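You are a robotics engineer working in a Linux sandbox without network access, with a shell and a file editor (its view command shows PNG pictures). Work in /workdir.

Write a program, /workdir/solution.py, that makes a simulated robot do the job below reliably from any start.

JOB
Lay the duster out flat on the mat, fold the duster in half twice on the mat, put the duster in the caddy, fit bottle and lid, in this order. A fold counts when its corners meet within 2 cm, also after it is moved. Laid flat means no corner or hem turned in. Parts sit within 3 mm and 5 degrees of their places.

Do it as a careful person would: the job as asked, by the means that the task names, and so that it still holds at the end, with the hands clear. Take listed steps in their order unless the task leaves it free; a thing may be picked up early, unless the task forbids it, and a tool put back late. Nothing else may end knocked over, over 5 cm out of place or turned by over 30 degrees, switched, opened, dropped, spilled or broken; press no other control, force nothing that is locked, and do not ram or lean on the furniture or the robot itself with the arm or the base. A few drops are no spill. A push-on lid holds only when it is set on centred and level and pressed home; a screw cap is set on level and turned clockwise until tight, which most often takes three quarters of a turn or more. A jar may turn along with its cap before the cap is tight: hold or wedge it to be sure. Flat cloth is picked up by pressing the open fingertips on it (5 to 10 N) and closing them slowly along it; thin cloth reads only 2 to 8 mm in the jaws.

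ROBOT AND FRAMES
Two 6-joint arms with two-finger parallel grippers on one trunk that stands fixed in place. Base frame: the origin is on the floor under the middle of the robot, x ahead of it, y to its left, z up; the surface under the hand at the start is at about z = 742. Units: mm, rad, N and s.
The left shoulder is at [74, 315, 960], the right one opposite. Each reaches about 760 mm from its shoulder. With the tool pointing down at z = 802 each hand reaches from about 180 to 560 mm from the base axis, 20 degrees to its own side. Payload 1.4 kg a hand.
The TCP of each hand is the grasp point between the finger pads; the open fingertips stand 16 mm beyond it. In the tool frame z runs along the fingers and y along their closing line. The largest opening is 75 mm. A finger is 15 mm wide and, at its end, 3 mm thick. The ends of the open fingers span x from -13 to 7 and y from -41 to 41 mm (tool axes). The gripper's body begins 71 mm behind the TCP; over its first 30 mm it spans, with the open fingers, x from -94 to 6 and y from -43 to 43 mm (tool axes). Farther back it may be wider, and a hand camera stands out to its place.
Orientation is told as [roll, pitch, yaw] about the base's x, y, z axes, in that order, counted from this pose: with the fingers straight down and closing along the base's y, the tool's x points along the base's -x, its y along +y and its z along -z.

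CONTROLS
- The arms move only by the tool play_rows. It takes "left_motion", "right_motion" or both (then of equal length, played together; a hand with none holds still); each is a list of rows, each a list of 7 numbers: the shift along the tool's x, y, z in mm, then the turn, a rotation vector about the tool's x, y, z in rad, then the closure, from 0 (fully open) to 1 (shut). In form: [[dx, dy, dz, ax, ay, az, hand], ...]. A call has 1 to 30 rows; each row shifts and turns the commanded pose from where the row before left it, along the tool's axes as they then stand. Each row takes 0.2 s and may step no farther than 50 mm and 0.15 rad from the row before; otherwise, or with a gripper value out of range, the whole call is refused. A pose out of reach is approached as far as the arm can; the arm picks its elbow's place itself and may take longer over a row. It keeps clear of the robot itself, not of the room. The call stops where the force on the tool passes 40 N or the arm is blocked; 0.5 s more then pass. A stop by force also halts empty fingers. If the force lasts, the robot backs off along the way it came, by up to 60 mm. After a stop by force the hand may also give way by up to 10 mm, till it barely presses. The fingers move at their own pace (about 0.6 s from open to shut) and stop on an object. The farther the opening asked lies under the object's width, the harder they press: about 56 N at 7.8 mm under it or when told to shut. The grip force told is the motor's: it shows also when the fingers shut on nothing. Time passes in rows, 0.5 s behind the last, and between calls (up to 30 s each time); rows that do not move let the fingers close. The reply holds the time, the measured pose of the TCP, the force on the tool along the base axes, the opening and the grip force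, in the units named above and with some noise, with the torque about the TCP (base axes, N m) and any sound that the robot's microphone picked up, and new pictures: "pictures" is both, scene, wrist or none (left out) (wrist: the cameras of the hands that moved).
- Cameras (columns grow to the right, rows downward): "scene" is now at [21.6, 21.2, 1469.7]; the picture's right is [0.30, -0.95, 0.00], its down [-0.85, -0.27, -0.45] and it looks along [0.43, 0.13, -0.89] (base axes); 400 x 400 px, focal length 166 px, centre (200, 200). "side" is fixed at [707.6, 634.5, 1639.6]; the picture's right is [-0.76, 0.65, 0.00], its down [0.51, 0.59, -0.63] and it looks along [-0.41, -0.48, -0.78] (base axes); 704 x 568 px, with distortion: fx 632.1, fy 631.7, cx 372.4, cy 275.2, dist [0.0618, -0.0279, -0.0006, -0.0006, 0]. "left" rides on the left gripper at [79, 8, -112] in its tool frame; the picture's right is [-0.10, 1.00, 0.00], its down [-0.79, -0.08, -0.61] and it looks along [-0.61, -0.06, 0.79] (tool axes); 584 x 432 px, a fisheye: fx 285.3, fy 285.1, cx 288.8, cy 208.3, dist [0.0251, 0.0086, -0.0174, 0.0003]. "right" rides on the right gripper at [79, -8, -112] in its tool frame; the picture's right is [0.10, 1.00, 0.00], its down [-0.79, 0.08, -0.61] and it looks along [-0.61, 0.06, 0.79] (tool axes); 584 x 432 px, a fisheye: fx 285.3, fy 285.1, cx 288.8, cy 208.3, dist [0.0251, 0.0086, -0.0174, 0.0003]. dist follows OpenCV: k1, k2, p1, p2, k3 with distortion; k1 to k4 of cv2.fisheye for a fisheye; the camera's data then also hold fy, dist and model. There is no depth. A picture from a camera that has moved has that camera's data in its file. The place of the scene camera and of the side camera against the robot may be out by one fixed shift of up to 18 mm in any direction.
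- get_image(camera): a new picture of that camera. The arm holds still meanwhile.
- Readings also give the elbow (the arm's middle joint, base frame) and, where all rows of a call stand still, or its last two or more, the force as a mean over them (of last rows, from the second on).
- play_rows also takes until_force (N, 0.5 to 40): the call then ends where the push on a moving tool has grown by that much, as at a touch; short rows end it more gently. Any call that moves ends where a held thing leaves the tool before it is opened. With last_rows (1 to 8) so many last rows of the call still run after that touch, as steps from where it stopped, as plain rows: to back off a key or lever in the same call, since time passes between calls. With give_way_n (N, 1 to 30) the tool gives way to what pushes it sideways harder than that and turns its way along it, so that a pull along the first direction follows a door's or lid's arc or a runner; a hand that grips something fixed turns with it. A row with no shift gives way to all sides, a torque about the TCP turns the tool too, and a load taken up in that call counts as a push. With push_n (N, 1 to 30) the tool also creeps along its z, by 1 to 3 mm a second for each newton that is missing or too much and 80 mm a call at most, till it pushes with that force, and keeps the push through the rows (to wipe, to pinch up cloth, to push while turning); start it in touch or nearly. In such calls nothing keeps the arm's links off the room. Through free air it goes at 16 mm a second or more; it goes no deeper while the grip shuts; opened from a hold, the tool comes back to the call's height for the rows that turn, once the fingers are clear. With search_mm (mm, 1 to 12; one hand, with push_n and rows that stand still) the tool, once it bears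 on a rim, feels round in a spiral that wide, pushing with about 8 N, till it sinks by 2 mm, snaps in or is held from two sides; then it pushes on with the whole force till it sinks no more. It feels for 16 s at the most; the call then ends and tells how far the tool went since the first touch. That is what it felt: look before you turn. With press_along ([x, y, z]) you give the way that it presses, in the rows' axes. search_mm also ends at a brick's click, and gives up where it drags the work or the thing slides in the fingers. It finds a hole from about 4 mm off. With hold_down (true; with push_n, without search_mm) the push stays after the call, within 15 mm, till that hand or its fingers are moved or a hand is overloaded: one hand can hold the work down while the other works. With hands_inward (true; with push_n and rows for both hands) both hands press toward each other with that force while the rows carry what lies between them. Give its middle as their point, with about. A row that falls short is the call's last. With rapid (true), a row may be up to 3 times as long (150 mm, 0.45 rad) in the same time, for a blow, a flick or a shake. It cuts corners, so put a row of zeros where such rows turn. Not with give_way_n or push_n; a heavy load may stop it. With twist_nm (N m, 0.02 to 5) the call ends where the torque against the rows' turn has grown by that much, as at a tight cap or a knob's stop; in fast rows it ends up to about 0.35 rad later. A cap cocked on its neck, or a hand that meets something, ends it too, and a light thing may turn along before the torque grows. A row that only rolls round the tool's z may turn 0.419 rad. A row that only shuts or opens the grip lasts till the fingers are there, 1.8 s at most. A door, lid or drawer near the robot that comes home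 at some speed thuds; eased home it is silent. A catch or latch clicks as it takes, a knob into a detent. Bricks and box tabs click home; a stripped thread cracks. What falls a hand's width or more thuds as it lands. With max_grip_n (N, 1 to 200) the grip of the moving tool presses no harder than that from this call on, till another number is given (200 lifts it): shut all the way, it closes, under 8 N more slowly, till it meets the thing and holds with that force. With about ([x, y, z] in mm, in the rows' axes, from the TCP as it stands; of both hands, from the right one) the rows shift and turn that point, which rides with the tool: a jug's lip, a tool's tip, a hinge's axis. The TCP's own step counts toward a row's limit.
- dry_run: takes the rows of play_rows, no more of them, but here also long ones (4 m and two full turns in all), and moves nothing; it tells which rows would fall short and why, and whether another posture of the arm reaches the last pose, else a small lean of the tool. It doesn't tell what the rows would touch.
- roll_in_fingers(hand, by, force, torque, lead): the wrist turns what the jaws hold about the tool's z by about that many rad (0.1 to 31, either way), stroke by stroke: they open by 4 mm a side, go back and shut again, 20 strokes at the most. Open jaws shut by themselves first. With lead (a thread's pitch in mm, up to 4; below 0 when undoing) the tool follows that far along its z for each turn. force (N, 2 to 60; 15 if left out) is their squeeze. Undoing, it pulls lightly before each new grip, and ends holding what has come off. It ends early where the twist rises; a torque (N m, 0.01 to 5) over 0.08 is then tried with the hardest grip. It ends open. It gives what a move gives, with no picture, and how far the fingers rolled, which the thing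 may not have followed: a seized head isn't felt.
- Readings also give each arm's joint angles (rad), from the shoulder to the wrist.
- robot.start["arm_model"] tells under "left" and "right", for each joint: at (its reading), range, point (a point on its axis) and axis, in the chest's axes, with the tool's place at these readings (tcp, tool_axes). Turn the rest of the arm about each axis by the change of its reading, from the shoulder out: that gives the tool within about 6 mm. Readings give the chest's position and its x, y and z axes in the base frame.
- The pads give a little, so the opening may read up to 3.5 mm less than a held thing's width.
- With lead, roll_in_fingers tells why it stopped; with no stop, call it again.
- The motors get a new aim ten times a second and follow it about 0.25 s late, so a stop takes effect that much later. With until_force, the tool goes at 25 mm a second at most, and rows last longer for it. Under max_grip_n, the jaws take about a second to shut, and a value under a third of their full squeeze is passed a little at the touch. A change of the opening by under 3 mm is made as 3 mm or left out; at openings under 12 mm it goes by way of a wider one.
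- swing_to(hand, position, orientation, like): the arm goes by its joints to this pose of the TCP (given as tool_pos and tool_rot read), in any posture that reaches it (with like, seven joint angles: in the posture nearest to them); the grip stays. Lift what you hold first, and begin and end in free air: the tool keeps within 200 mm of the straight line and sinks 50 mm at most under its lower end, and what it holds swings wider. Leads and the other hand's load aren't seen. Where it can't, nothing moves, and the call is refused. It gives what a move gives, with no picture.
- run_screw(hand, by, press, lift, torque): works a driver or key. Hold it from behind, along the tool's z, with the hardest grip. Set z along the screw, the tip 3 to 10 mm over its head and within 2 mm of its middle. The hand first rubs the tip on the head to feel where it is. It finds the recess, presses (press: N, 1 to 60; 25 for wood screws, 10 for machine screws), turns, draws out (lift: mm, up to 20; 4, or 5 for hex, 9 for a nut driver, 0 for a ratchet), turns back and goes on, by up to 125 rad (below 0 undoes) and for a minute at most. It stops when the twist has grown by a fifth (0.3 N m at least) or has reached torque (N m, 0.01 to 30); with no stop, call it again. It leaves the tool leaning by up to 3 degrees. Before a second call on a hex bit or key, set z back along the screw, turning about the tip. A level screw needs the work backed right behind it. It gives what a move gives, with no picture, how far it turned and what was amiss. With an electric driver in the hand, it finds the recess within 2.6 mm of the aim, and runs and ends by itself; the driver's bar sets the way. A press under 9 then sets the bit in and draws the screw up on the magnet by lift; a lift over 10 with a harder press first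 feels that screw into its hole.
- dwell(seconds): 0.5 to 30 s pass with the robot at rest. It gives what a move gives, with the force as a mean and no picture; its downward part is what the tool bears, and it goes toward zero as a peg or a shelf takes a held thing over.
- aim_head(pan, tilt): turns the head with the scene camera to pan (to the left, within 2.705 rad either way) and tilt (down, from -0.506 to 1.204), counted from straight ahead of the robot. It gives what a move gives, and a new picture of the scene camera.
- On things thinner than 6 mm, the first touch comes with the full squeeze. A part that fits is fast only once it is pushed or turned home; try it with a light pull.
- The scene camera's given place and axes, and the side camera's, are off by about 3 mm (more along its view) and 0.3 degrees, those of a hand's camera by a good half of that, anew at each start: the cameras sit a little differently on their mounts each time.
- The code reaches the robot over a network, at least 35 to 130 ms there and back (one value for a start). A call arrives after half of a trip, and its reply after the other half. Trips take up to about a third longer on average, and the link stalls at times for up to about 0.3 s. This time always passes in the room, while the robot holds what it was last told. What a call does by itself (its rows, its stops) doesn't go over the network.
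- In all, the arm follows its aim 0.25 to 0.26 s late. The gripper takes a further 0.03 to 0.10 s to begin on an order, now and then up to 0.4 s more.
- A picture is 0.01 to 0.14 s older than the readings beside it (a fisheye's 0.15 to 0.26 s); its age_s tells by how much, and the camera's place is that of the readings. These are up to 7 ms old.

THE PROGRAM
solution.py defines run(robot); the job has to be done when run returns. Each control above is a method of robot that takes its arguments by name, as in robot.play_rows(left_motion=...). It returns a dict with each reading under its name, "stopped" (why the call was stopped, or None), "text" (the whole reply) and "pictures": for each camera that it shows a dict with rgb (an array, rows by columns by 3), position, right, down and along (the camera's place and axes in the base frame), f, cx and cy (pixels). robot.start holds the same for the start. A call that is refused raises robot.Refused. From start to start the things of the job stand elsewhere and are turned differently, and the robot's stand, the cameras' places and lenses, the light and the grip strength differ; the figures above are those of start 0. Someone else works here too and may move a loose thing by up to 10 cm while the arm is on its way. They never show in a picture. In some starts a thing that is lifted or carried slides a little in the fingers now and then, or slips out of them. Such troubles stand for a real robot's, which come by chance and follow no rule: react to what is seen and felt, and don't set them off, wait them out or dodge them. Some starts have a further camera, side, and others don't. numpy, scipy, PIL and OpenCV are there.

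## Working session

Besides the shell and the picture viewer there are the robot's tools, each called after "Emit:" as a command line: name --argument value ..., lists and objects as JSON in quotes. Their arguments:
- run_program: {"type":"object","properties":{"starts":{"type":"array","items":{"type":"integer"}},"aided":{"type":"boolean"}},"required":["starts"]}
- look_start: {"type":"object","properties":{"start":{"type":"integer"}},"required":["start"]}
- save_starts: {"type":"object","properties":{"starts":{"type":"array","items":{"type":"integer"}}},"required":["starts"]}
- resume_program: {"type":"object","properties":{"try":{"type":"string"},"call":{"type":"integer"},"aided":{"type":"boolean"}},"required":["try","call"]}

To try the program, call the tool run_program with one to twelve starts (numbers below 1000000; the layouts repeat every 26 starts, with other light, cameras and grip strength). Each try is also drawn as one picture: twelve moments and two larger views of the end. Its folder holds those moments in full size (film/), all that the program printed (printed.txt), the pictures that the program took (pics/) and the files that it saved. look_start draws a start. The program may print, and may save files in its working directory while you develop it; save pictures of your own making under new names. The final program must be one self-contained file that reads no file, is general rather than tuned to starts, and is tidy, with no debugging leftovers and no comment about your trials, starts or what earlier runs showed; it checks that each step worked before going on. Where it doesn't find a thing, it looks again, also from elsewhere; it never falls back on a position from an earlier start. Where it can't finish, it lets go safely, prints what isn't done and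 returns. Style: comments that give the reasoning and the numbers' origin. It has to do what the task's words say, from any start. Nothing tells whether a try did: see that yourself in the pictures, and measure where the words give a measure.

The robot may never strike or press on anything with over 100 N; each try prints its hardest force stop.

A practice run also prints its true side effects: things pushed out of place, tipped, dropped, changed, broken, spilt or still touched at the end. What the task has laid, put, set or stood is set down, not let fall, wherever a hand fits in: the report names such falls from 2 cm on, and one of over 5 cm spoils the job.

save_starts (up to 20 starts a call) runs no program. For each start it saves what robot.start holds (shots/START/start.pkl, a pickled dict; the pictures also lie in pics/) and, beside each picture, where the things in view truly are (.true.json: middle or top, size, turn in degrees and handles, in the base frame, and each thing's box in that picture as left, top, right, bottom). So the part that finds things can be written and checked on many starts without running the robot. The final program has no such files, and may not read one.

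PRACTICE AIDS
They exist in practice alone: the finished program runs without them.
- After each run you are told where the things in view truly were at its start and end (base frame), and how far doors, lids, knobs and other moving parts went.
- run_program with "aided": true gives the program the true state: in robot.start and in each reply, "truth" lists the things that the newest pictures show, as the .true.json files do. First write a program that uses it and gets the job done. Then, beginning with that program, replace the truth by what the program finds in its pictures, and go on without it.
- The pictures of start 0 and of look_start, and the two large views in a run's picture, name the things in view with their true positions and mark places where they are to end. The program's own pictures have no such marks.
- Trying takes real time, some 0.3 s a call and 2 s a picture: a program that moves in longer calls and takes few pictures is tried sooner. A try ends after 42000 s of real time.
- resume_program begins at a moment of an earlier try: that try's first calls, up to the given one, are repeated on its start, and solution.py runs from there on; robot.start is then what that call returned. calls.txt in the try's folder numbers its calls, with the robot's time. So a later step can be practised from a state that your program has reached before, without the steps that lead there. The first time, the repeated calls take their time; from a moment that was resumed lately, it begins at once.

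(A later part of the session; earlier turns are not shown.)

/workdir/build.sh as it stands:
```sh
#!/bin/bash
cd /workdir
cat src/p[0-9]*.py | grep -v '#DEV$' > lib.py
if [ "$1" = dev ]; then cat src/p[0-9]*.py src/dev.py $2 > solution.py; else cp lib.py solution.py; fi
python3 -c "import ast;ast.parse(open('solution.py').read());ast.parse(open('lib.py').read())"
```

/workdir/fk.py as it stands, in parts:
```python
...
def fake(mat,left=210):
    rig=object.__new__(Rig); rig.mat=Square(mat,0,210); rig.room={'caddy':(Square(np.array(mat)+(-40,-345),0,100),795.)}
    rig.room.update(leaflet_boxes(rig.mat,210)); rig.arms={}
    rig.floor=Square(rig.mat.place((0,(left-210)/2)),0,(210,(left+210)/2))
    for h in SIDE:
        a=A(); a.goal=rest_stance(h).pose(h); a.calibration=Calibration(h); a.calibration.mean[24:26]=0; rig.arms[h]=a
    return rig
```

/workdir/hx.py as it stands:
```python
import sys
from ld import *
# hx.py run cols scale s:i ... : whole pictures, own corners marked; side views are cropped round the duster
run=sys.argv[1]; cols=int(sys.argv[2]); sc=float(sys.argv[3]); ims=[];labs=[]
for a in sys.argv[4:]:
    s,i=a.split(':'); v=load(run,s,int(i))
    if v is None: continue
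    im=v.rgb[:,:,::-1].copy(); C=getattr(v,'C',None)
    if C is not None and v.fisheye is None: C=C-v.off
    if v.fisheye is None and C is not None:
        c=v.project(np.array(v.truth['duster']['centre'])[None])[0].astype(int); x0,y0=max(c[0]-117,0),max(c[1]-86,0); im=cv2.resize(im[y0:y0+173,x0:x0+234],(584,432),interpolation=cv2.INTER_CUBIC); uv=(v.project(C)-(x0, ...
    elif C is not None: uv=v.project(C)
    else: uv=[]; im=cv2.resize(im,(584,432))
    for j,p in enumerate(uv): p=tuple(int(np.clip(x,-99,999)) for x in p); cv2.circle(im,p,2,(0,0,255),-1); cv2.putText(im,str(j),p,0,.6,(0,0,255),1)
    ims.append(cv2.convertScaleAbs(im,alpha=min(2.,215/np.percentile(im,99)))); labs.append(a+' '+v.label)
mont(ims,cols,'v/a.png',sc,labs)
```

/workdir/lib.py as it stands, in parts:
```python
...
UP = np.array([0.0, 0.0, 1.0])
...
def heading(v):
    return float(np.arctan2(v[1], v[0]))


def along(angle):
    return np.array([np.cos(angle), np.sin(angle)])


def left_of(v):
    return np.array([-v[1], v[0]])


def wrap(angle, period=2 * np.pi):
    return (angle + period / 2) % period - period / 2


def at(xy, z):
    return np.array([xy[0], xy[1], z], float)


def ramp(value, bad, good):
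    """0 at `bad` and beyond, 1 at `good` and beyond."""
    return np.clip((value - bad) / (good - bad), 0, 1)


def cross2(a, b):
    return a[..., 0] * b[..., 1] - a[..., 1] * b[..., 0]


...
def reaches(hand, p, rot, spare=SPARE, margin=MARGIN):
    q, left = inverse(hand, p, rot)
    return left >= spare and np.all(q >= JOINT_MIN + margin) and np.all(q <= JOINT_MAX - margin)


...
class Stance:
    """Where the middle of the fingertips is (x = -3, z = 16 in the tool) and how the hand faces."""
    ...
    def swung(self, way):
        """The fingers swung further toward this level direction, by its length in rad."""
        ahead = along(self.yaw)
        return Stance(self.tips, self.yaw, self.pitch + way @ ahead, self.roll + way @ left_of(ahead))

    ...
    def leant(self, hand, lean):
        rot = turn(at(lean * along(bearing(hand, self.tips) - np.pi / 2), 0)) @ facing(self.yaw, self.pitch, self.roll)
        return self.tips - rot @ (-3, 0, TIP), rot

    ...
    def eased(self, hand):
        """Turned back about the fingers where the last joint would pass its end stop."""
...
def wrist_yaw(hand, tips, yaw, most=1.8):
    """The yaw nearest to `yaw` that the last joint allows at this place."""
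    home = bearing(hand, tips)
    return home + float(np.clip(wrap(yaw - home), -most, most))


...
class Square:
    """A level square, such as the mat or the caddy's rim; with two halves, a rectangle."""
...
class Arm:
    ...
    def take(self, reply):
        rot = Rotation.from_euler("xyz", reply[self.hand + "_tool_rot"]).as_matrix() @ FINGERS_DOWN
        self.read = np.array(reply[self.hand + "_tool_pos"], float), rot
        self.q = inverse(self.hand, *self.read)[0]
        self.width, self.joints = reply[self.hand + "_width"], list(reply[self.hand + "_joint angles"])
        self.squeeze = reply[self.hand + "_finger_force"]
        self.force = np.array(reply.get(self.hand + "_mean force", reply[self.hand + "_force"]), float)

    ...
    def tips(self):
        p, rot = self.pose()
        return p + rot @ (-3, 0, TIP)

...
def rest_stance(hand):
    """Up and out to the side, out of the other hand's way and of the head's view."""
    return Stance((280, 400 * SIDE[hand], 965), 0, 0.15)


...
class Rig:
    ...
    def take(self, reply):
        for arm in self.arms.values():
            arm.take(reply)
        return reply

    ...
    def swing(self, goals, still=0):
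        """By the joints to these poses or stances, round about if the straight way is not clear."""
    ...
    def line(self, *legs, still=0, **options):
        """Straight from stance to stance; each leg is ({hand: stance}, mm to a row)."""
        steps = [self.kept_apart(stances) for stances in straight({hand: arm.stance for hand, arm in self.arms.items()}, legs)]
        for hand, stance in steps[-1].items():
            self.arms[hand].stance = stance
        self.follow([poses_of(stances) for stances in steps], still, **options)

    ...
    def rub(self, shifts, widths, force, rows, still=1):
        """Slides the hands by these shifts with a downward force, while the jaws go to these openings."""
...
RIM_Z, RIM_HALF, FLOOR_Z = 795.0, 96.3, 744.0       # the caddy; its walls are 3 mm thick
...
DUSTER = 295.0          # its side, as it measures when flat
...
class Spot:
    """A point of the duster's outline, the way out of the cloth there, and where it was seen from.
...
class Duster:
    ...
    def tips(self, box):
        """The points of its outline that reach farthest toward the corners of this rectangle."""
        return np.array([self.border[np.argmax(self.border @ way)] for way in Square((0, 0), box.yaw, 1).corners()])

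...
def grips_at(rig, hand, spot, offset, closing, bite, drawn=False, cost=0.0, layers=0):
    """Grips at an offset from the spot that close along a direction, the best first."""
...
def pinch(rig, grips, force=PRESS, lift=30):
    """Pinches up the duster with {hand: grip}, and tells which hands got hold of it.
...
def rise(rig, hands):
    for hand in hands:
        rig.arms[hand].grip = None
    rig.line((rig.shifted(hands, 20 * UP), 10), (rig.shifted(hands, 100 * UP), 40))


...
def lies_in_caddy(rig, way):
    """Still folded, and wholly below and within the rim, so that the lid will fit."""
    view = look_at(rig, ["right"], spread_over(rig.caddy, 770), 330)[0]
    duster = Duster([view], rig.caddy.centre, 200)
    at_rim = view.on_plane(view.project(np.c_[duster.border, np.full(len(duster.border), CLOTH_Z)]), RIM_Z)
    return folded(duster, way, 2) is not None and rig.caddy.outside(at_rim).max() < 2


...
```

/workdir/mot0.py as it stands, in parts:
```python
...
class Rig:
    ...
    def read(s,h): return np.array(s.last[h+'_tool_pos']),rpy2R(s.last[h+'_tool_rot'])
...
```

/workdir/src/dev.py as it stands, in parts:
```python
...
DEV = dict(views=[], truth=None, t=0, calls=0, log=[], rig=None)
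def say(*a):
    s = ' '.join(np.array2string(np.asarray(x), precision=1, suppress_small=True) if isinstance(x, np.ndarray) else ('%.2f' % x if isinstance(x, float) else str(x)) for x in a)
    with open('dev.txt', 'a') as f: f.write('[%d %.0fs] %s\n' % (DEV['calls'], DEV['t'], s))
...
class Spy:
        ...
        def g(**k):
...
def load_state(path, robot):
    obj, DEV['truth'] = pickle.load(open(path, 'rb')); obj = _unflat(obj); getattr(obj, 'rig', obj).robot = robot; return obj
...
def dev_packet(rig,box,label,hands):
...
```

```bash
cd /workdir; cat > e17.py <<'EOF'
def claim():
    for n in range(99):
        try: os.mkdir('/workdir/q/%d' % n); return n
        except FileExistsError: pass
def xfer(rig, packet, V):
    rig.swing({'left': rest_stance('left')})
    dev_packet(rig, packet, 'before', [])
    hand, caddy, out = "right", rig.caddy, packet.axes[0]
    way = min([*caddy.axes, *-caddy.axes], key=lambda axis: axis[1])
    twist = wrap(heading(way) - heading(out))
    spot = Spot(packet.place((packet.half[0], V.get('side', 0))), out, raised=True)
    bite = V.get('bite', 56)
    grip = min(grips_at(rig, hand, spot, (V.get('clear', 10) - bite / 2) * out, -out, bite, drawn=True, layers=4), default=None,
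               key=lambda g: g.cost + 2 * max(abs(wrap(g.stance.yaw + twist)) - 1.6, 0))
    pinch(rig, {hand: grip}, force=V.get('force', 6), lift=16)
    dev_packet(rig, packet, 'held', [hand])
    stance = rig.arms[hand].stance
    rig.line(({hand: Stance(at(stance.tips[:2] + 25 * out, 830), stance.yaw)}, 18), ({hand: Stance(at(stance.tips[:2] + 10 * out, 905), stance.yaw)}, 18), still=1)
    dev_packet(rig, packet, 'hang', [hand])
    def pose(past, z):
        place = caddy.centre + (past - RIM_HALF) * way
        return {hand: Stance(at(place, z), wrist_yaw(hand, place, stance.yaw + twist))}
    for k, part in enumerate(V['path']):
        rig.line(*[(pose(*p), V.get('step', 14)) for p in part], still=1)
        dev_packet(rig, packet, 'inside' if k in (0, len(V['path']) - 1) else 'carried', [hand])
    rig.rub({hand: at(-10 * way, 3)}, {hand: 26}, 0, 3)
    rise(rig, [hand])
    return way
def run(robot):
    robot = Spy(robot)
    try:
        rig = load_state('/workdir/runs/037_start50/state_2_57.pkl', robot); rig.take(robot.start); DEV['rig'] = rig; DEV['t'] = robot.start['t']; DEV['limit'] = DEV['t']+110
        DEV['side'] = 1; n = claim(); V = VARS[n % len(VARS)]; say('VARIANT', n, V)
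        packet = Square((374.7, 24.1), 0.38, (74.1, 73.8))
        way = xfer(rig, packet, V); lies_in_caddy(rig, way)
    except TimeUp: say('TIME UP')
VARS=[dict(path=[[(-60,905),(-40,885)],[(30,860)],[(70,815)],[(95,786),(122,766),(148,758)]]),
      dict(path=[[(-40,950),(30,950)],[(45,870)],[(70,815)],[(95,786),(122,766),(148,758)]], bite=46)]
EOF
rm -rf q; mkdir q; ./build.sh dev e17.py; grep -n "def wrist_yaw" -A8 src/*.py; grep -n "def park" -A8 src/*.py
```

```text
src/p01_geometry.py:276:def wrist_yaw(hand, tips, yaw, most=1.8):
src/p01_geometry.py-277-    """The yaw nearest to `yaw` that the last joint allows at this place."""
src/p01_geometry.py-278-    home = bearing(hand, tips)
src/p01_geometry.py-279-    return home + float(np.clip(wrap(yaw - home), -most, most))
src/p04_looking.py:68:def park(rig, hands, still=0):
src/p04_looking.py-69-    goals = {hand: rest_stance(hand) for hand in hands
src/p04_looking.py-70-             if norm(rig.arms[hand].goal[0] - rest_stance(hand).pose(hand)[0]) > 1}
src/p04_looking.py-71-    if goals:
src/p04_looking.py-72-        rig.swing(goals, still)
src/p04_looking.py-73-
src/p04_looking.py-74-
src/p04_looking.py-75-def look_at(rig, hands, points, distance, unlike=()):
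src/p04_looking.py-76-    """Moves these empty hands to good viewpoints and takes a picture with each."""
```

Emit:
resume_program --try "037_start50" --call 183 --aided true

```text
start 50: the program ran to its end; ended at 419 s after 30 calls; force stops 0; side effects: none; picture: runs/039_start50/film.png
truly, at the start (base frame, mm): duster middle [447.0, 56.0, 769.0], its own corners [[445.0, 64.0, 746.0], [468.0, -24.0, 743.0], [445.0, 114.0, 778.0], [463.0, 168.0, 743.0]], 19% lying open; mat top [480.0, 50.0, 742.0], turned -90.0 degrees; caddy top [440.0, -295.0, 744.0], turned -90.0 degrees; polish bottle middle [493.0, 309.0, 792.0], turned 132.0 degrees; caddy lid middle [482.0, 474.0, 760.0], turned 161.0 degrees; caddy middle [464.0, -295.0, 767.0], turned -90.0 degrees
truly, at the end (base frame, mm): duster middle [426.0, -307.0, 751.0], its own corners [[346.0, -278.0, 773.0], [356.0, -237.0, 745.0], [346.0, -260.0, 763.0], [347.0, -256.0, 762.0]], 26% lying open; mat top [480.0, 50.0, 742.0], turned -90.0 degrees; caddy top [440.0, -295.0, 744.0], turned -90.0 degrees; polish bottle middle [493.0, 309.0, 792.0], turned 132.0 degrees; caddy lid middle [482.0, 474.0, 760.0], turned 161.0 degrees; caddy middle [464.0, -295.0, 767.0], turned -90.0 degrees
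```

Emit:
resume_program --try "037_start50" --call 183 --aided true

```text
start 50: the program ran to its end; ended at 418 s after 30 calls; force stops 0; side effects: none; picture: runs/040_start50/film.png
truly, at the start (base frame, mm): duster middle [447.0, 56.0, 769.0], its own corners [[445.0, 64.0, 746.0], [468.0, -24.0, 743.0], [445.0, 114.0, 778.0], [463.0, 168.0, 743.0]], 19% lying open; mat top [480.0, 50.0, 742.0], turned -90.0 degrees; caddy top [440.0, -295.0, 744.0], turned -90.0 degrees; polish bottle middle [493.0, 309.0, 792.0], turned 132.0 degrees; caddy lid middle [482.0, 474.0, 760.0], turned 161.0 degrees; caddy middle [464.0, -295.0, 767.0], turned -90.0 degrees
truly, at the end (base frame, mm): duster middle [425.0, -305.0, 757.0], its own corners [[370.0, -233.0, 757.0], [369.0, -301.0, 745.0], [369.0, -268.0, 745.0], [375.0, -231.0, 745.0]], 22% lying open; mat top [480.0, 50.0, 742.0], turned -90.0 degrees; caddy top [440.0, -295.0, 744.0], turned -90.0 degrees; polish bottle middle [493.0, 309.0, 792.0], turned 132.0 degrees; caddy lid middle [482.0, 474.0, 760.0], turned 161.0 degrees; caddy middle [464.0, -295.0, 767.0], turned -90.0 degrees
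```

```bash
cd /workdir; for r in 039 040; do grep -h "PK \|VARIANT\|FOLD\|lifted\|STOP" runs/${r}_start50/dev.txt | cut -c1-200; done; python3 hx.py 039 4 0.8 $(for i in $(seq 2 13); do echo 50:$i; done)
```

```text
[0 379s] VARIANT 0 {'path': [[(-60, 905), (-40, 885)], [(30, 860)], [(70, 815)], [(95, 786), (122, 766), (148, 758)]]}
[2 382s] PK before (short,inward,z) [[-1, -2, 3], [-1, 0, 5], [15, -5, 13]] at [336.2 -70.3 748.2] max 20.64 head 0.38 tips [425.4   4.5 913.9] w 0.00
[10 396s] lifted [3.5]
[12 396s] PK held (short,inward,z) [[-2, -1, 2], [-1, -1, 4], [20, -8, 8]] at [344.2 -70.8 746.5] max 22.89 head 0.38 tips [399.7  43.6 763.6] w 3.50
[15 398s] PK hang (short,inward,z) [[-14, -20, 28], [-21, -5, 27], [-29, 0, 51]] at [420.2 -57.1 806.5] max 58.70 head 1.12 tips [410.6  36.1 898.6] w 3.50
[18 406s] PK inside (short,inward,z) [[-11, -18, 26], [-20, 3, 24], [-27, 8, 51]] at [ 348.  -135.1  789.2] max 58.50 head -0.77 tips [ 441.2 -156.4  880.6] w 3.50
[20 408s] PK carried (short,inward,z) [[-8, -22, 27], [-6, -14, 23], [-7, -18, 52]] at [ 341.2 -184.6  775.5] max 55.59 head -0.95 tips [ 440.3 -226.7  855.3] w 3.50
[22 410s] PK carried (short,inward,z) [[8, -28, 21], [6, -20, 20], [29, -36, 30]] at [ 339.  -187.6  793.8] max 55.04 head -1.21 tips [ 439.3 -264.7  814.1] w 3.50
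[25 412s] PK inside (short,inward,z) [[19, -16, 17], [15, -14, 17], [35, -21, 28]] at [ 348.2 -258.3  760.5] max 49.84 head -1.28 tips [ 442.2 -342.2  760.9] w 3.50
[30 419s] PK after (short,inward,z) [[20, -15, 18], [17, -13, 17], [38, -19, 28]] at [ 348.2 -257.8  760.8] max 50.65 head -1.35 tips [ 509.6 -326.8  959.6] w 0.00
[30 419s] FOLD size [150.  154.7] at [ 425.6 -303.3] yaw -1.35 stray -8.93 5.06 spread 0.27 gaps [50.6 30.9  4.2 24.6 20.6 27. ] top 773.00 open 0.26
[0 379s] VARIANT 1 {'path': [[(-40, 950), (30, 950)], [(45, 870)], [(70, 815)], [(95, 786), (122, 766), (148, 758)]], 'bite': 46}
[2 382s] PK before (short,inward,z) [[-1, -2, 3], [-1, 0, 5], [15, -5, 13]] at [336.2 -70.3 748.2] max 20.64 head 0.38 tips [425.4   4.5 913.9] w 0.00
[10 396s] lifted [3.1]
[12 396s] PK held (short,inward,z) [[-1, -1, 2], [1, 4, 4], [20, -8, 10]] at [339.5 -68.3 747. ] max 24.37 head 0.38 tips [409.8  41.2 759.9] w 3.10
[15 398s] PK hang (short,inward,z) [[-10, 17, 4], [-30, 24, 12], [-39, 20, 34]] at [447.5 -13.3 782.5] max 55.26 head 1.48 tips [418.4  45.  900. ] w 3.10
[18 404s] PK inside (short,inward,z) [[-11, 12, -4], [-33, 30, 13], [-39, 32, 33]] at [ 373.  -239.8  826.5] max 60.12 head -0.33 tips [ 439.5 -225.   945.8] w 3.10
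[20 406s] PK carried (short,inward,z) [[-14, 23, 0], [-40, 40, 12], [-41, 48, 29]] at [ 370.5 -257.6  755.2] max 69.86 head -0.28 tips [ 440.2 -238.6  869.7] w 3.10
[22 408s] PK carried (short,inward,z) [[-8, 18, 0], [-47, 33, 0], [-63, 41, 7]] at [ 361.  -242.8  746.8] max 75.64 head -0.81 tips [ 439.5 -264.   815.4] w 3.10
[25 410s] PK inside (short,inward,z) [[-40, 3, 0], [-67, 16, 3], [-65, 12, 18]] at [ 371.2 -262.3  750.2] max 69.25 head -1.41 tips [ 439.8 -341.8  759.7] w 3.10
[30 417s] PK after (short,inward,z) [[-33, -1, 0], [-70, 4, 0], [-68, -1, 12]] at [ 370.2 -258.3  748. ] max 70.26 head -1.60 tips [ 508.2 -326.2  958.8] w 0.00
[30 417s] FOLD size [132.6 147.2] at [ 430.8 -300.6] yaw -1.60 stray -17.04 10.46 spread 0.22 gaps [69.1 33.  37.5 13.2 37.  70.3] top 790.00 open 0.22
```

View /workdir/v/a.png

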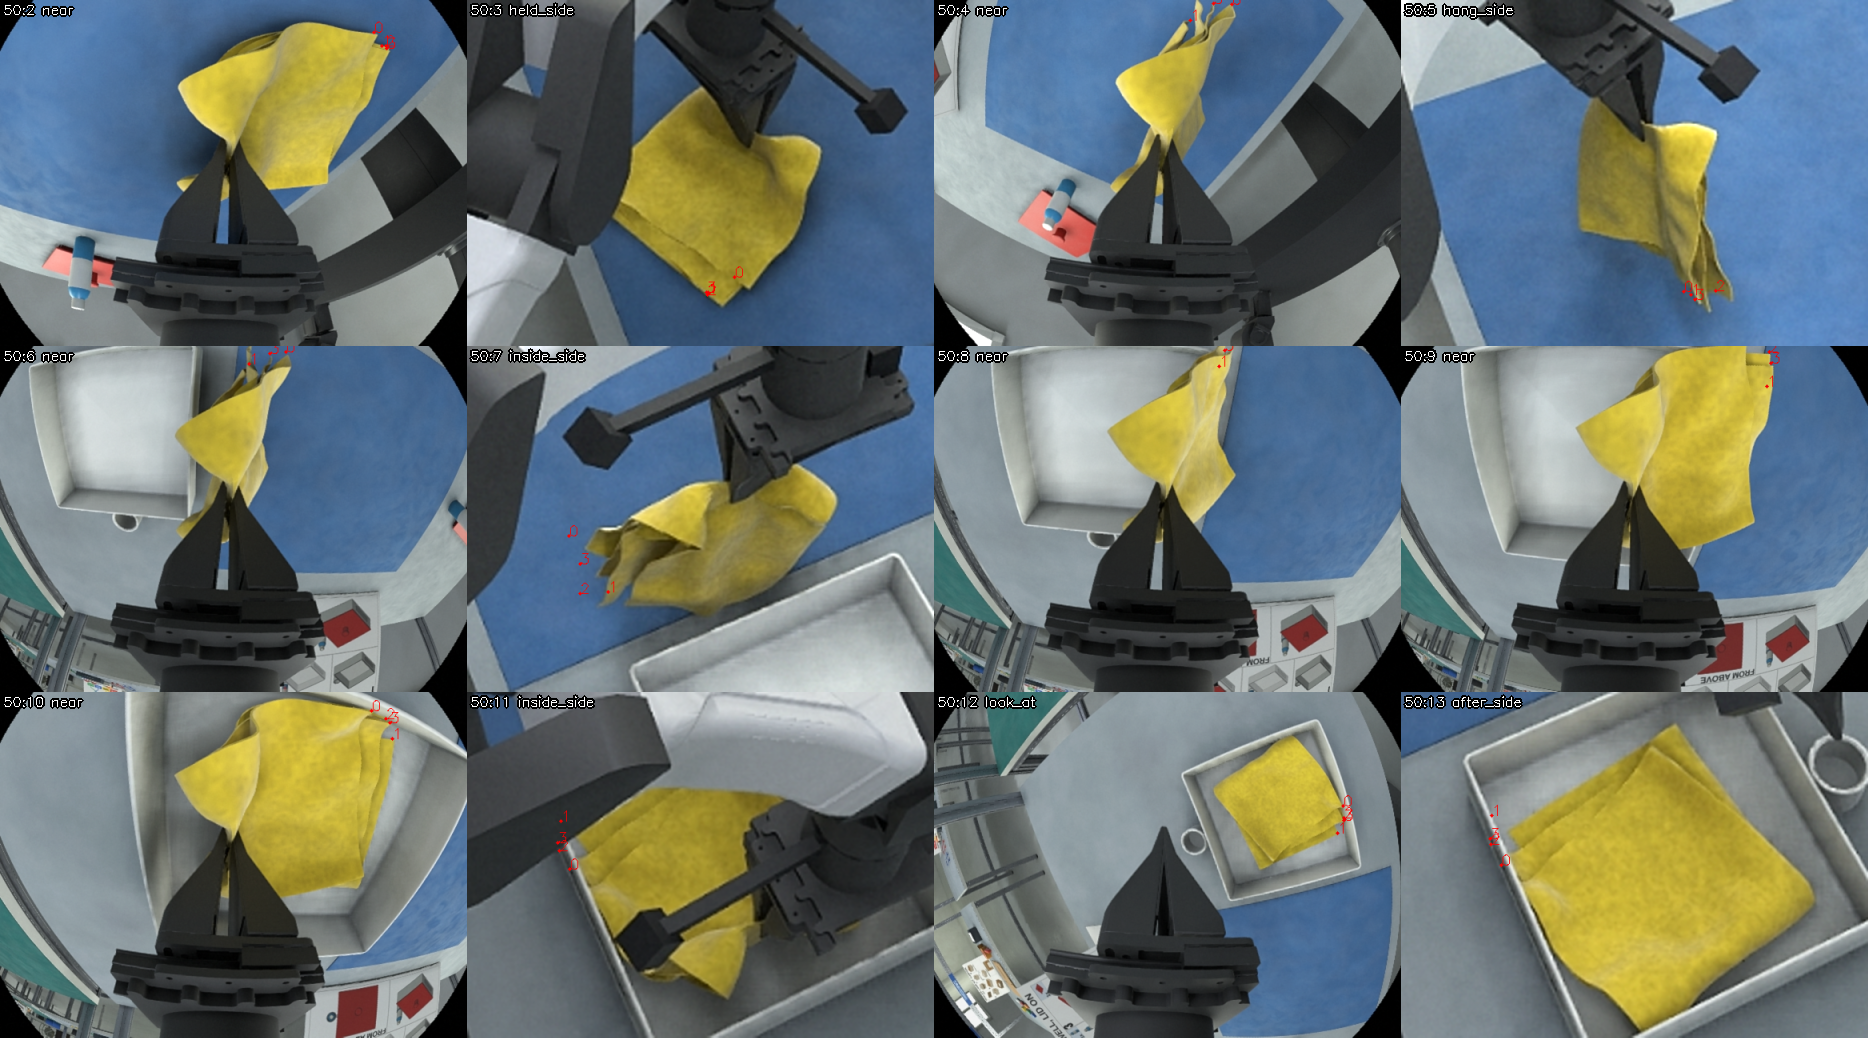

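```bash
cd /workdir; sed -n 150,279p src/p01_geometry.py; cat fk.py; cat t44.py
```

```text
    arm = [last, last + 62 * SIDE[hand] * axes[4]] + [*np.linspace(wrist, elbow, 5), (shoulder + elbow) / 2, shoulder]
    radii = [44, 44, 52, 62, 64, 64, 62, 44, 44]    # the forearm is cranked, so it needs larger ones
    return np.vstack([np.c_[p + HAND_BALLS[:, :3] @ rot.T, HAND_BALLS[:, 3]], np.c_[arm, radii]])


def gap(a, b):
    """The least distance between two sets of balls."""
    return float((np.linalg.norm(a[:, None, :3] - b[:, :3], axis=2) - a[:, None, 3] - b[:, 3]).min())


def body_gap(hand, q):
    """How clear an arm keeps of its own shoulder and of the beam that carries it.

    The robot cuts a move short of these; the sizes are fitted to where dry_run says so."""
    p, rot = forward(hand, q)[:2]
    shape = np.vstack([np.c_[p + FINGER_BALLS[:, :3] @ rot.T, FINGER_BALLS[:, 3]], balls(hand, q)])
    beam = np.hypot(np.maximum(shape[:, 0] - 175, 0), np.maximum(shape[:, 2] - 870, 0)) - shape[:, 3]
    return min(beam[:-1].min(), gap(shape[:len(FINGER_BALLS) + len(HAND_BALLS)], shape[-2:]) - 22)


def bearing(hand, p):
    return heading(np.asarray(p)[:2] - arm_base(hand)[:2])


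def facing(yaw, pitch=0.0, roll=0.0):
    """Fingers down, closing across the heading `yaw`, then swung forward by `pitch` and to the left by `roll`.

    The hand's camera is at the back and looks along that heading."""
    return turn(yaw * UP) @ turn([0, -pitch, 0]) @ turn([roll, 0, 0]) @ FINGERS_DOWN


class Stance:
    """Where the middle of the fingertips is (x = -3, z = 16 in the tool) and how the hand faces."""

    def __init__(self, tips, yaw, pitch=0.0, roll=0.0):
        self.tips, self.yaw, self.pitch, self.roll = np.array(tips, float), float(yaw), float(pitch), float(roll)

    def moved(self, shift):
        return Stance(self.tips + shift, self.yaw, self.pitch, self.roll)

    def raised_to(self, z):
        return self.moved((z - self.tips[2]) * UP)

    def swung(self, way):
        """The fingers swung further toward this level direction, by its length in rad."""
        ahead = along(self.yaw)
        return Stance(self.tips, self.yaw, self.pitch + way @ ahead, self.roll + way @ left_of(ahead))

    def pointing(self):
        return facing(self.yaw, self.pitch, self.roll)[:, 2]

    def leant(self, hand, lean):
        rot = turn(at(lean * along(bearing(hand, self.tips) - np.pi / 2), 0)) @ facing(self.yaw, self.pitch, self.roll)
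        return self.tips - rot @ (-3, 0, TIP), rot

    def lean(self, hand):
        """How far the hand must swing away from its shoulder to get there; None if it cannot."""
        for high in np.arange(0, 1.75, 0.1):
            if reaches(hand, *self.leant(hand, high)):
                low = max(high - 0.1, 0)
                for _ in range(5 if high else 0):
                    middle = (low + high) / 2
                    low, high = (low, middle) if reaches(hand, *self.leant(hand, middle)) else (middle, high)
                return high
        return None

    def eased(self, hand):
        """Turned back about the fingers where the last joint would pass its end stop."""
        stance = self
        for _ in range(3):
            p, rot = stance.leant(hand, 0)
            last = inverse(hand, p, rot)[0][5]
            if abs(last) <= 1.905:
                break
            rot = rot @ turn(SIDE[hand] * (last - np.clip(last, -1.9, 1.9)) * UP)
            stance = stance_of(self.tips - rot @ (-3, 0, TIP), rot)
        return stance

    def pose(self, hand):
        """The tool's pose; for a place that is too far, or too near the robot, at the nearest one that will do."""
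        stance = self.eased(hand)
        for _ in range(20):
            pose = stance.leant(hand, 0)
            if inverse(hand, *pose)[1] < SPARE:
                pose = stance.leant(hand, stance.lean(hand) or 0)
            if not reaches(hand, *pose):
                pose = within_range(hand, *pose)
            lacking = -body_gap(hand, inverse(hand, *pose)[0]) if stance.tips[0] < 380 else 0
            if lacking <= 0:
                break
            stance = stance.moved((lacking + 1, 0, 0))
        return pose


def within_range(hand, p, rot):
    """The nearest pose that the joints allow. The fingertips' place goes first: 1 mm of it counts as 3 degrees."""
    low, high = np.maximum(JOINT_MIN + MARGIN, (-3, -3, 0.72, -3, -3, -3)), JOINT_MAX - MARGIN    # that elbow leaves SPARE
    q, tips = np.clip(inverse(hand, p, rot)[0], low, high), p + rot @ (-3, 0, TIP)
    for _ in range(8):
        place, tool, points, axes = forward(hand, q)
        place = place + tool @ (-3, 0, TIP)
        error, slope = np.r_[tips - place, 20 * turn_vector(rot @ tool.T)], np.vstack([np.cross(axes, place - points).T, 20 * axes.T])
        step = lsq_linear(slope, error, (np.maximum(low - q, -0.25), np.minimum(high - q, 0.25)), method="bvls").x
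        q = q + step
        if norm(step) < 0.003:
            break
    return forward(hand, q)[:2]


def backed(pose, distance):
    return pose[0] - distance * pose[1][:, 2], pose[1]


def stance_of(p, rot):
    yaw, back, roll = Rotation.from_matrix(rot @ FINGERS_DOWN).as_euler("ZYX")
    return Stance(p + rot @ (-3, 0, TIP), yaw, -back, roll)


def poses_of(stances):
    return {hand: stance.pose(hand) for hand, stance in stances.items()}


def angles_of(poses):
    return {hand: inverse(hand, *pose)[0] for hand, pose in poses.items()}


def wrist_yaw(hand, tips, yaw, most=1.8):
    """The yaw nearest to `yaw` that the last joint allows at this place."""
    home = bearing(hand, tips)
    return home + float(np.clip(wrap(yaw - home), -most, most))
import numpy as np
G={'__name__':'sol'}; exec(compile(open('/workdir/solution.py').read(),'solution.py','exec'),G); globals().update({k:v for k,v in G.items() if k!='__name__'})
G['say']=lambda *a:None
class A: pass
def fake(mat,left=210):
    rig=object.__new__(Rig); rig.mat=Square(mat,0,210); rig.room={'caddy':(Square(np.array(mat)+(-40,-345),0,100),795.)}
    rig.room.update(leaflet_boxes(rig.mat,210)); rig.arms={}
    rig.floor=Square(rig.mat.place((0,(left-210)/2)),0,(210,(left+210)/2))
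    for h in SIDE:
        a=A(); a.goal=rest_stance(h).pose(h); a.calibration=Calibration(h); a.calibration.mean[24:26]=0; rig.arms[h]=a
    return rig
from fk import *
import time
for mat in [(380,-50),(380,100),(380,150),(430,0),(430,150),(480,0),(480,50),(480,100),(480,150),(530,100),(530,150)]:
    rig=fake(mat); t=time.time()
    g,d=plan_folds(rig,Square(work_square(rig).centre,0,(147.,147.)))
    p=Doubling(rig,Square(d.centre,heading(d.way),(72,147.5)))
    c,s=p.astride(p.corner); hem,down=p.hem_from(p.corner); rot=s.pose(p.second)[1]
    print(mat,'%.1fs'%(time.time()-t),p.first,'c',d.centre,'slant %.2f run %d cost %.2f'%(d.slant,d.run,d.cost()),'| dbl %.2f'%p.cost,p.lean,'astride %.2f'%c,'aside %d level %.2f askew %.2f roll %.2f'%((s.tips-p.corner)@hem,rot[:,2]@hem,np.arccos(abs(rot[:,1]@np.cross(hem,down))),rot[2,1]),'gap %d'%rig.stance_gap({p.first:p.lifted,p.second:s}),'watch %.2f'%strain(rig,{p.first:p.lifted,p.second:p.watching()}))
```

```bash
cd /workdir; python3 t44.py; cat > t61.py <<'EOF'
from fk import *
rig=fake((480,50))
for tips,head in [((400,38),.38),((430,30),.2),((460,0),-.2),((470,-40),-.6),((455,-90),-1.0),((440,-130),-1.4),((440,-200),-1.57),((440,-340),-1.57),((490,-240),-1.57),((340,-440),-1.57),((440,-440),-1.57)]:
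    out=[]
    for lean in (0,.3,.5,.7,.9,1.1):
        s=Stance(at(np.array(tips,float),755 if tips[1]>-150 else 815),head+np.pi/2).swung(-lean*along(head)).eased('right')
        p=s.pose('right'); out.append('%.1f:%s/%.2f'%(lean,'ok' if reaches('right',*s.leant('right',0)) else 'NO',np.arccos(-p[1][2,2])))
    print(tips,head,out)
EOF
python3 t61.py
```

```text
(380, -50) 14.7s right c [437.   0.] slant 1.40 run 180 cost 1.62 | dbl 2.55 (0.9, 0, 0.55) astride 1.89 aside 38 level -0.12 askew 0.54 roll 0.25 gap 8 watch 0.00
(380, 100) 6.4s left c [437.   0.] slant -1.40 run 160 cost 1.74 | dbl 2.55 (0.9, 0, 0.55) astride 1.89 aside 38 level -0.12 askew 0.54 roll -0.25 gap 8 watch 0.00
(380, 150) 6.6s left c [437.  33.] slant -1.40 run 160 cost 2.25 | dbl 2.62 (0.9, 0, 0.55) astride 1.97 aside 38 level -0.12 askew 0.55 roll -0.28 gap 7 watch 0.00
(430, 0) 10.2s left c [445.   0.] slant -1.40 run 240 cost 1.42 | dbl 2.02 (0.9, 0, 0.55) astride 1.54 aside 37 level -0.11 askew 0.49 roll -0.36 gap 9 watch 0.00
(430, 150) 3.3s left c [445.  49.] slant -1.27 run 160 cost 1.53 | dbl 2.70 (0.9, 0, 0.55) astride 1.90 aside 38 level -0.14 askew 0.61 roll -0.50 gap 6 watch 0.00
(480, 0) 9.9s right c [445. -50.] slant 1.27 run 240 cost 1.00 | dbl 2.43 (0.9, 0, 0.55) astride 1.89 aside 38 level 0.00 askew 0.70 roll 0.51 gap 17 watch 0.00
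(480, 50) 14.6s left c [445.  50.] slant -1.27 run 240 cost 1.00 | dbl 2.43 (0.9, 0, 0.55) astride 1.89 aside 38 level 0.00 askew 0.70 roll -0.51 gap 17 watch 0.00
(480, 100) 11.7s left c [445.  50.] slant -1.27 run 190 cost 1.32 | dbl 2.43 (0.9, 0, 0.55) astride 1.89 aside 38 level 0.00 askew 0.70 roll -0.51 gap 17 watch 0.00
(480, 150) 6.1s left c [445.  49.] slant -1.27 run 160 cost 1.53 | dbl 2.42 (0.9, 0, 0.55) astride 1.89 aside 38 level 0.00 askew 0.70 roll -0.50 gap 17 watch 0.00
(530, 100) 2.5s left c [478. 110.] slant -1.27 run 240 cost 1.48 | dbl 2.56 (0.9, 0, 0.7) astride 2.35 aside 47 level 0.06 askew 0.92 roll -0.73 gap 14 watch 0.22
(530, 150) 1.4s left c [478.  49.] slant -1.27 run 160 cost 1.76 | dbl 2.27 (0.9, 0, 0.7) astride 2.17 aside 43 level -0.00 askew 0.81 roll -0.64 gap 21 watch 0.12
(400, 38) 0.38 ['0.0:ok/0.00', '0.3:NO/0.15', '0.5:NO/0.21', '0.7:NO/0.27', '0.9:NO/0.33', '1.1:NO/0.37']
(430, 30) 0.2 ['0.0:ok/0.00', '0.3:NO/0.15', '0.5:NO/0.24', '0.7:NO/0.33', '0.9:NO/0.41', '1.1:NO/0.47']
(460, 0) -0.2 ['0.0:NO/0.05', '0.3:NO/0.23', '0.5:NO/0.37', '0.7:NO/0.51', '0.9:NO/0.63', '1.1:NO/0.73']
(470, -40) -0.6 ['0.0:NO/0.02', '0.3:NO/0.28', '0.5:NO/0.46', '0.7:NO/0.64', '0.9:NO/0.81', '1.1:NO/0.97']
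(455, -90) -1.0 ['0.0:ok/0.00', '0.3:ok/0.30', '0.5:ok/0.50', '0.7:NO/0.70', '0.9:NO/0.90', '1.1:NO/1.11']
(440, -130) -1.4 ['0.0:ok/0.00', '0.3:ok/0.30', '0.5:ok/0.50', '0.7:ok/0.70', '0.9:ok/0.90', '1.1:ok/1.10']
(440, -200) -1.57 ['0.0:ok/0.00', '0.3:ok/0.30', '0.5:ok/0.50', '0.7:ok/0.70', '0.9:ok/0.90', '1.1:ok/1.10']
(440, -340) -1.57 ['0.0:ok/0.00', '0.3:ok/0.30', '0.5:ok/0.50', '0.7:ok/0.70', '0.9:NO/0.89', '1.1:NO/1.03']
(490, -240) -1.57 ['0.0:ok/0.00', '0.3:ok/0.30', '0.5:ok/0.50', '0.7:ok/0.70', '0.9:ok/0.90', '1.1:ok/1.10']
(340, -440) -1.57 ['0.0:ok/0.00', '0.3:ok/0.30', '0.5:ok/0.50', '0.7:ok/0.70', '0.9:NO/0.83', '1.1:NO/0.91']
(440, -440) -1.57 ['0.0:ok/0.00', '0.3:ok/0.30', '0.5:ok/0.50', '0.7:NO/0.66', '0.9:NO/0.83', '1.1:NO/0.99']
```

```bash
cd /workdir; python3 - <<'EOF'
s=open('e17.py').read()
a=s.index("    stance = rig.arms[hand].stance\n"); b=s.index("    rig.rub({hand: at(-10")
s=s[:a]+'''    stance = rig.arms[hand].stance
    L, rho, lag = V.get('L', 125), V.get('rho', 74), V.get('lag', 1.1)
    tail = stance.tips[:2] - L * out
    end = tail - rho * left_of(out) + rho * left_of(way) + L * way
    ahead = np.clip(cross2(caddy.centre - end, way) / cross2(out, way), 25, 140)
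    path = [(stance.tips[:2] + 25 * out, 0)]
    for share in np.linspace(0.1, 1, 10):
        u = along(heading(out) + lag * share * twist)
        path.append((tail + (25 + min(2 * share, 1) * (ahead - 25)) * out - rho * left_of(out) + rho * left_of(u) + L * u, share * twist))
    turned = (path[-1][0] - caddy.centre) @ way + RIM_HALF
    aside = path[-1][0] - caddy.centre - (turned - RIM_HALF) * way
    path += [(caddy.centre + (past - RIM_HALF) * way + aside * ramp(past, 60, min(turned, 0)), twist) for past in np.linspace(turned, 148, 10)[1:]]
    legs, top = [], V.get('top', 818)
    for place, so_far in path:
        past = (place - caddy.centre) @ way + RIM_HALF
        u = along(heading(out) + so_far)
        foremost = past + 25 * (u @ way) + DUSTER / 4 * abs(cross2(u, way))
        z = min(np.interp(foremost, (-70, -12), (V.get('low', 752), top)), np.interp(past, (50, 100, 125, 148), (top, 786, 768, 758)))
        lean = min(np.interp(abs(twist - so_far), (0.5, 1.4), (V.get('lean', 0.9), 0)), np.interp(past, (70, 148), (V.get('lean', 0.9), 0.35)))
        legs.append(({hand: Stance(at(place, z), wrist_yaw(hand, place, stance.yaw + so_far)).swung(-lean * u)}, 12))
        say('  leg', at(place, z), float(so_far), float(lean))
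    for a, b in zip([0] + V['cuts'], V['cuts'] + [99]):
        rig.line(*legs[a:b], still=1)
        dev_packet(rig, packet, 'inside' if b in V.get('sides', [99]) else 'carried', [hand])
'''+s[b:]
s=s[:s.index('VARS=')]+"VARS=[dict(cuts=[4,7,11,14,17], sides=[11,14,99])]\n"
s=s.replace("lift=16)","lift=10)")
open('e17.py','w').write(s)
EOF
rm -rf q; mkdir q; ./build.sh dev e17.py; cat mres.py | head -40
```

```text
"""mock resume: python3 mres.py START statefile x y yaw"""
import sys,os,numpy as np,mock
from mock import *
n=int(sys.argv[1]); d='/tmp/mock_res'; os.system(f'rm -rf {d}; mkdir {d}'); m=Mock(n); os.chdir(d)
G={'__name__':'sol'}; exec(compile(open('/workdir/solution.py').read(),'/workdir/solution.py','exec'),G)
rig=G['load_state'](sys.argv[2],None); m.mat=Square(rig.mat.centre,rig.mat.yaw,210)
for h,a in rig.arms.items(): m.pose[h]=a.sent
m.k=4; b=Square([float(x) for x in sys.argv[3:5]],float(sys.argv[5]),(int(sys.argv[6]) if len(sys.argv)>6 else 72,147)); m.poly=b.corners(); m.own=np.c_[m.poly[[0,3,3,0]],[744]*4]; m.start.update(m.reply(pictures=m.start['pictures']))
L=G['load_state']
def load(p,r):
    rig=L(p,r)
    for a in rig.arms.values(): a.calibration=G['Calibration'](a.hand); a.calibration.mean[:]=0; a.calibration.cov*=1e-6
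    return rig
G['load_state']=load; G['find_caddy']=lambda *a:G['Square'](m.T['caddyT']['top'],0,96.3)
G['run'](m); os.system(r"grep -v 'view\|tips' dev.txt | cut -c1-220")
```

Emit:
resume_program --try "037_start50" --call 183 --aided true

```text
start 50: the program ran to its end; ended at 421 s after 32 calls; force stops 0; side effects: none; picture: runs/041_start50/film.png
truly, at the start (base frame, mm): duster middle [447.0, 56.0, 769.0], its own corners [[445.0, 64.0, 746.0], [468.0, -24.0, 743.0], [445.0, 114.0, 778.0], [463.0, 168.0, 743.0]], 19% lying open; mat top [480.0, 50.0, 742.0], turned -90.0 degrees; caddy top [440.0, -295.0, 744.0], turned -90.0 degrees; polish bottle middle [493.0, 309.0, 792.0], turned 132.0 degrees; caddy lid middle [482.0, 474.0, 760.0], turned 161.0 degrees; caddy middle [464.0, -295.0, 767.0], turned -90.0 degrees
truly, at the end (base frame, mm): duster middle [430.0, -291.0, 749.0], its own corners [[346.0, -257.0, 748.0], [370.0, -201.0, 747.0], [351.0, -226.0, 747.0], [359.0, -226.0, 749.0]], 27% lying open; mat top [480.0, 50.0, 742.0], turned -90.0 degrees; caddy top [440.0, -295.0, 744.0], turned -90.0 degrees; polish bottle middle [493.0, 309.0, 792.0], turned 132.0 degrees; caddy lid middle [482.0, 474.0, 760.0], turned 161.0 degrees; caddy middle [464.0, -295.0, 767.0], turned -90.0 degrees
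```

```bash
cd /workdir; for r in 041; do grep -h "PK \|VARIANT\|FOLD\|lifted\|STOP\|leg" runs/${r}_start50/dev.txt | cut -c1-200; done; python3 hx.py 041 4 0.8 $(for i in $(seq 2 14); do echo 50:$i; done)
```

```text
[0 379s] VARIANT 0 {'cuts': [4, 7, 11, 14, 17], 'sides': [11, 14, 99]}
[2 382s] PK before (short,inward,z) [[-1, -2, 3], [-1, 0, 5], [15, -5, 13]] at [336.2 -70.3 748.2] max 20.64 head 0.38 tips [425.4   4.5 913.9] w 0.00
[10 396s] lifted [8.8]
[12 396s] PK held (short,inward,z) [[-3, -1, 2], [-2, 0, 3], [20, -11, 7]] at [339.2 -71.6 746. ] max 25.51 head 0.38 tips [402.9  40.  757.2] w 8.80
[12 396s]   leg [422.8  46.9 752. ] 0.00 0.00
[12 396s]   leg [451.9  28.  752. ] -0.20 0.00
[12 396s]   leg [475.9   4.8 752. ] -0.39 0.00
[12 396s]   leg [494.1 -21.4 752. ] -0.59 0.03
[12 396s]   leg [505.8 -49.5 752.7] -0.78 0.23
[12 396s]   leg [510.8 -78.  782.1] -0.98 0.42
[12 396s]   leg [ 502.6 -108.   810.1] -1.17 0.62
[12 396s]   leg [ 488.2 -135.6  818. ] -1.37 0.81
[12 396s]   leg [ 468.2 -159.5  818. ] -1.56 0.90
[12 396s]   leg [ 443.6 -178.6  818. ] -1.76 0.90
[12 396s]   leg [ 415.5 -192.   818. ] -1.95 0.90
[12 396s]   leg [ 422.2 -208.9  818. ] -1.95 0.90
[12 396s]   leg [ 428.9 -225.9  818. ] -1.95 0.90
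[12 396s]   leg [ 435.7 -242.8  818. ] -1.95 0.90
[12 396s]   leg [ 441.1 -259.8  809.5] -1.95 0.90
[12 396s]   leg [ 441.  -276.7  798.6] -1.95 0.83
[12 396s]   leg [ 441.  -293.6  787.8] -1.95 0.71
[12 396s]   leg [ 441.  -310.6  775.8] -1.95 0.59
[12 396s]   leg [ 441.  -327.5  765.4] -1.95 0.47
[12 396s]   leg [ 440.9 -344.5  758. ] -1.95 0.35
[14 399s] PK carried (short,inward,z) [[14, -10, 2], [14, -8, 4], [37, -20, 7]] at [371.2 -69.8 746.2] max 42.78 head -0.15 tips [497.9 -16.  753.5] w 3.50
[16 402s] PK carried (short,inward,z) [[15, -13, 2], [16, -10, 3], [39, -24, 4]] at [399.  -74.1 745.2] max 45.72 head -0.87 tips [ 507.4 -110.2  807.6] w 3.50
[19 407s] PK inside (short,inward,z) [[16, -24, 0], [19, -21, 2], [45, -39, 7]] at [342.5 -98.8 745.2] max 59.82 head -1.48 tips [ 411.2 -190.7  812.2] w 3.10
[22 409s] PK inside (short,inward,z) [[21, -23, 0], [22, -16, 3], [40, -33, 26]] at [ 361.5 -148.1  750.2] max 57.80 head -1.44 tips [ 436.4 -240.   819.5] w 3.10
[24 412s] PK carried (short,inward,z) [[-5, -17, -20], [-3, -10, -16], [13, -26, -38]] at [ 356.7 -206.1  767.5] max 47.93 head -1.35 tips [ 437.2 -289.   783.9] w 3.10
[27 414s] PK inside (short,inward,z) [[24, -21, 0], [25, -13, 2], [54, -28, 2]] at [ 356.  -228.8  748. ] max 60.96 head -1.50 tips [ 436.6 -341.4  756.8] w 3.10
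[32 421s] PK after (short,inward,z) [[24, -20, 0], [25, -12, 2], [55, -26, 1]] at [ 356.  -227.6  747.8] max 60.93 head -1.54 tips [ 526.2 -322.   965. ] w 0.00
[32 421s] FOLD size [158.6 153.1] at [ 428.9 -283.4] yaw -1.54 stray -16.04 7.05 spread 0.28 gaps [60.9 31.4  8.2 33.6 31.4 27.4] top 771.00 open 0.27
```

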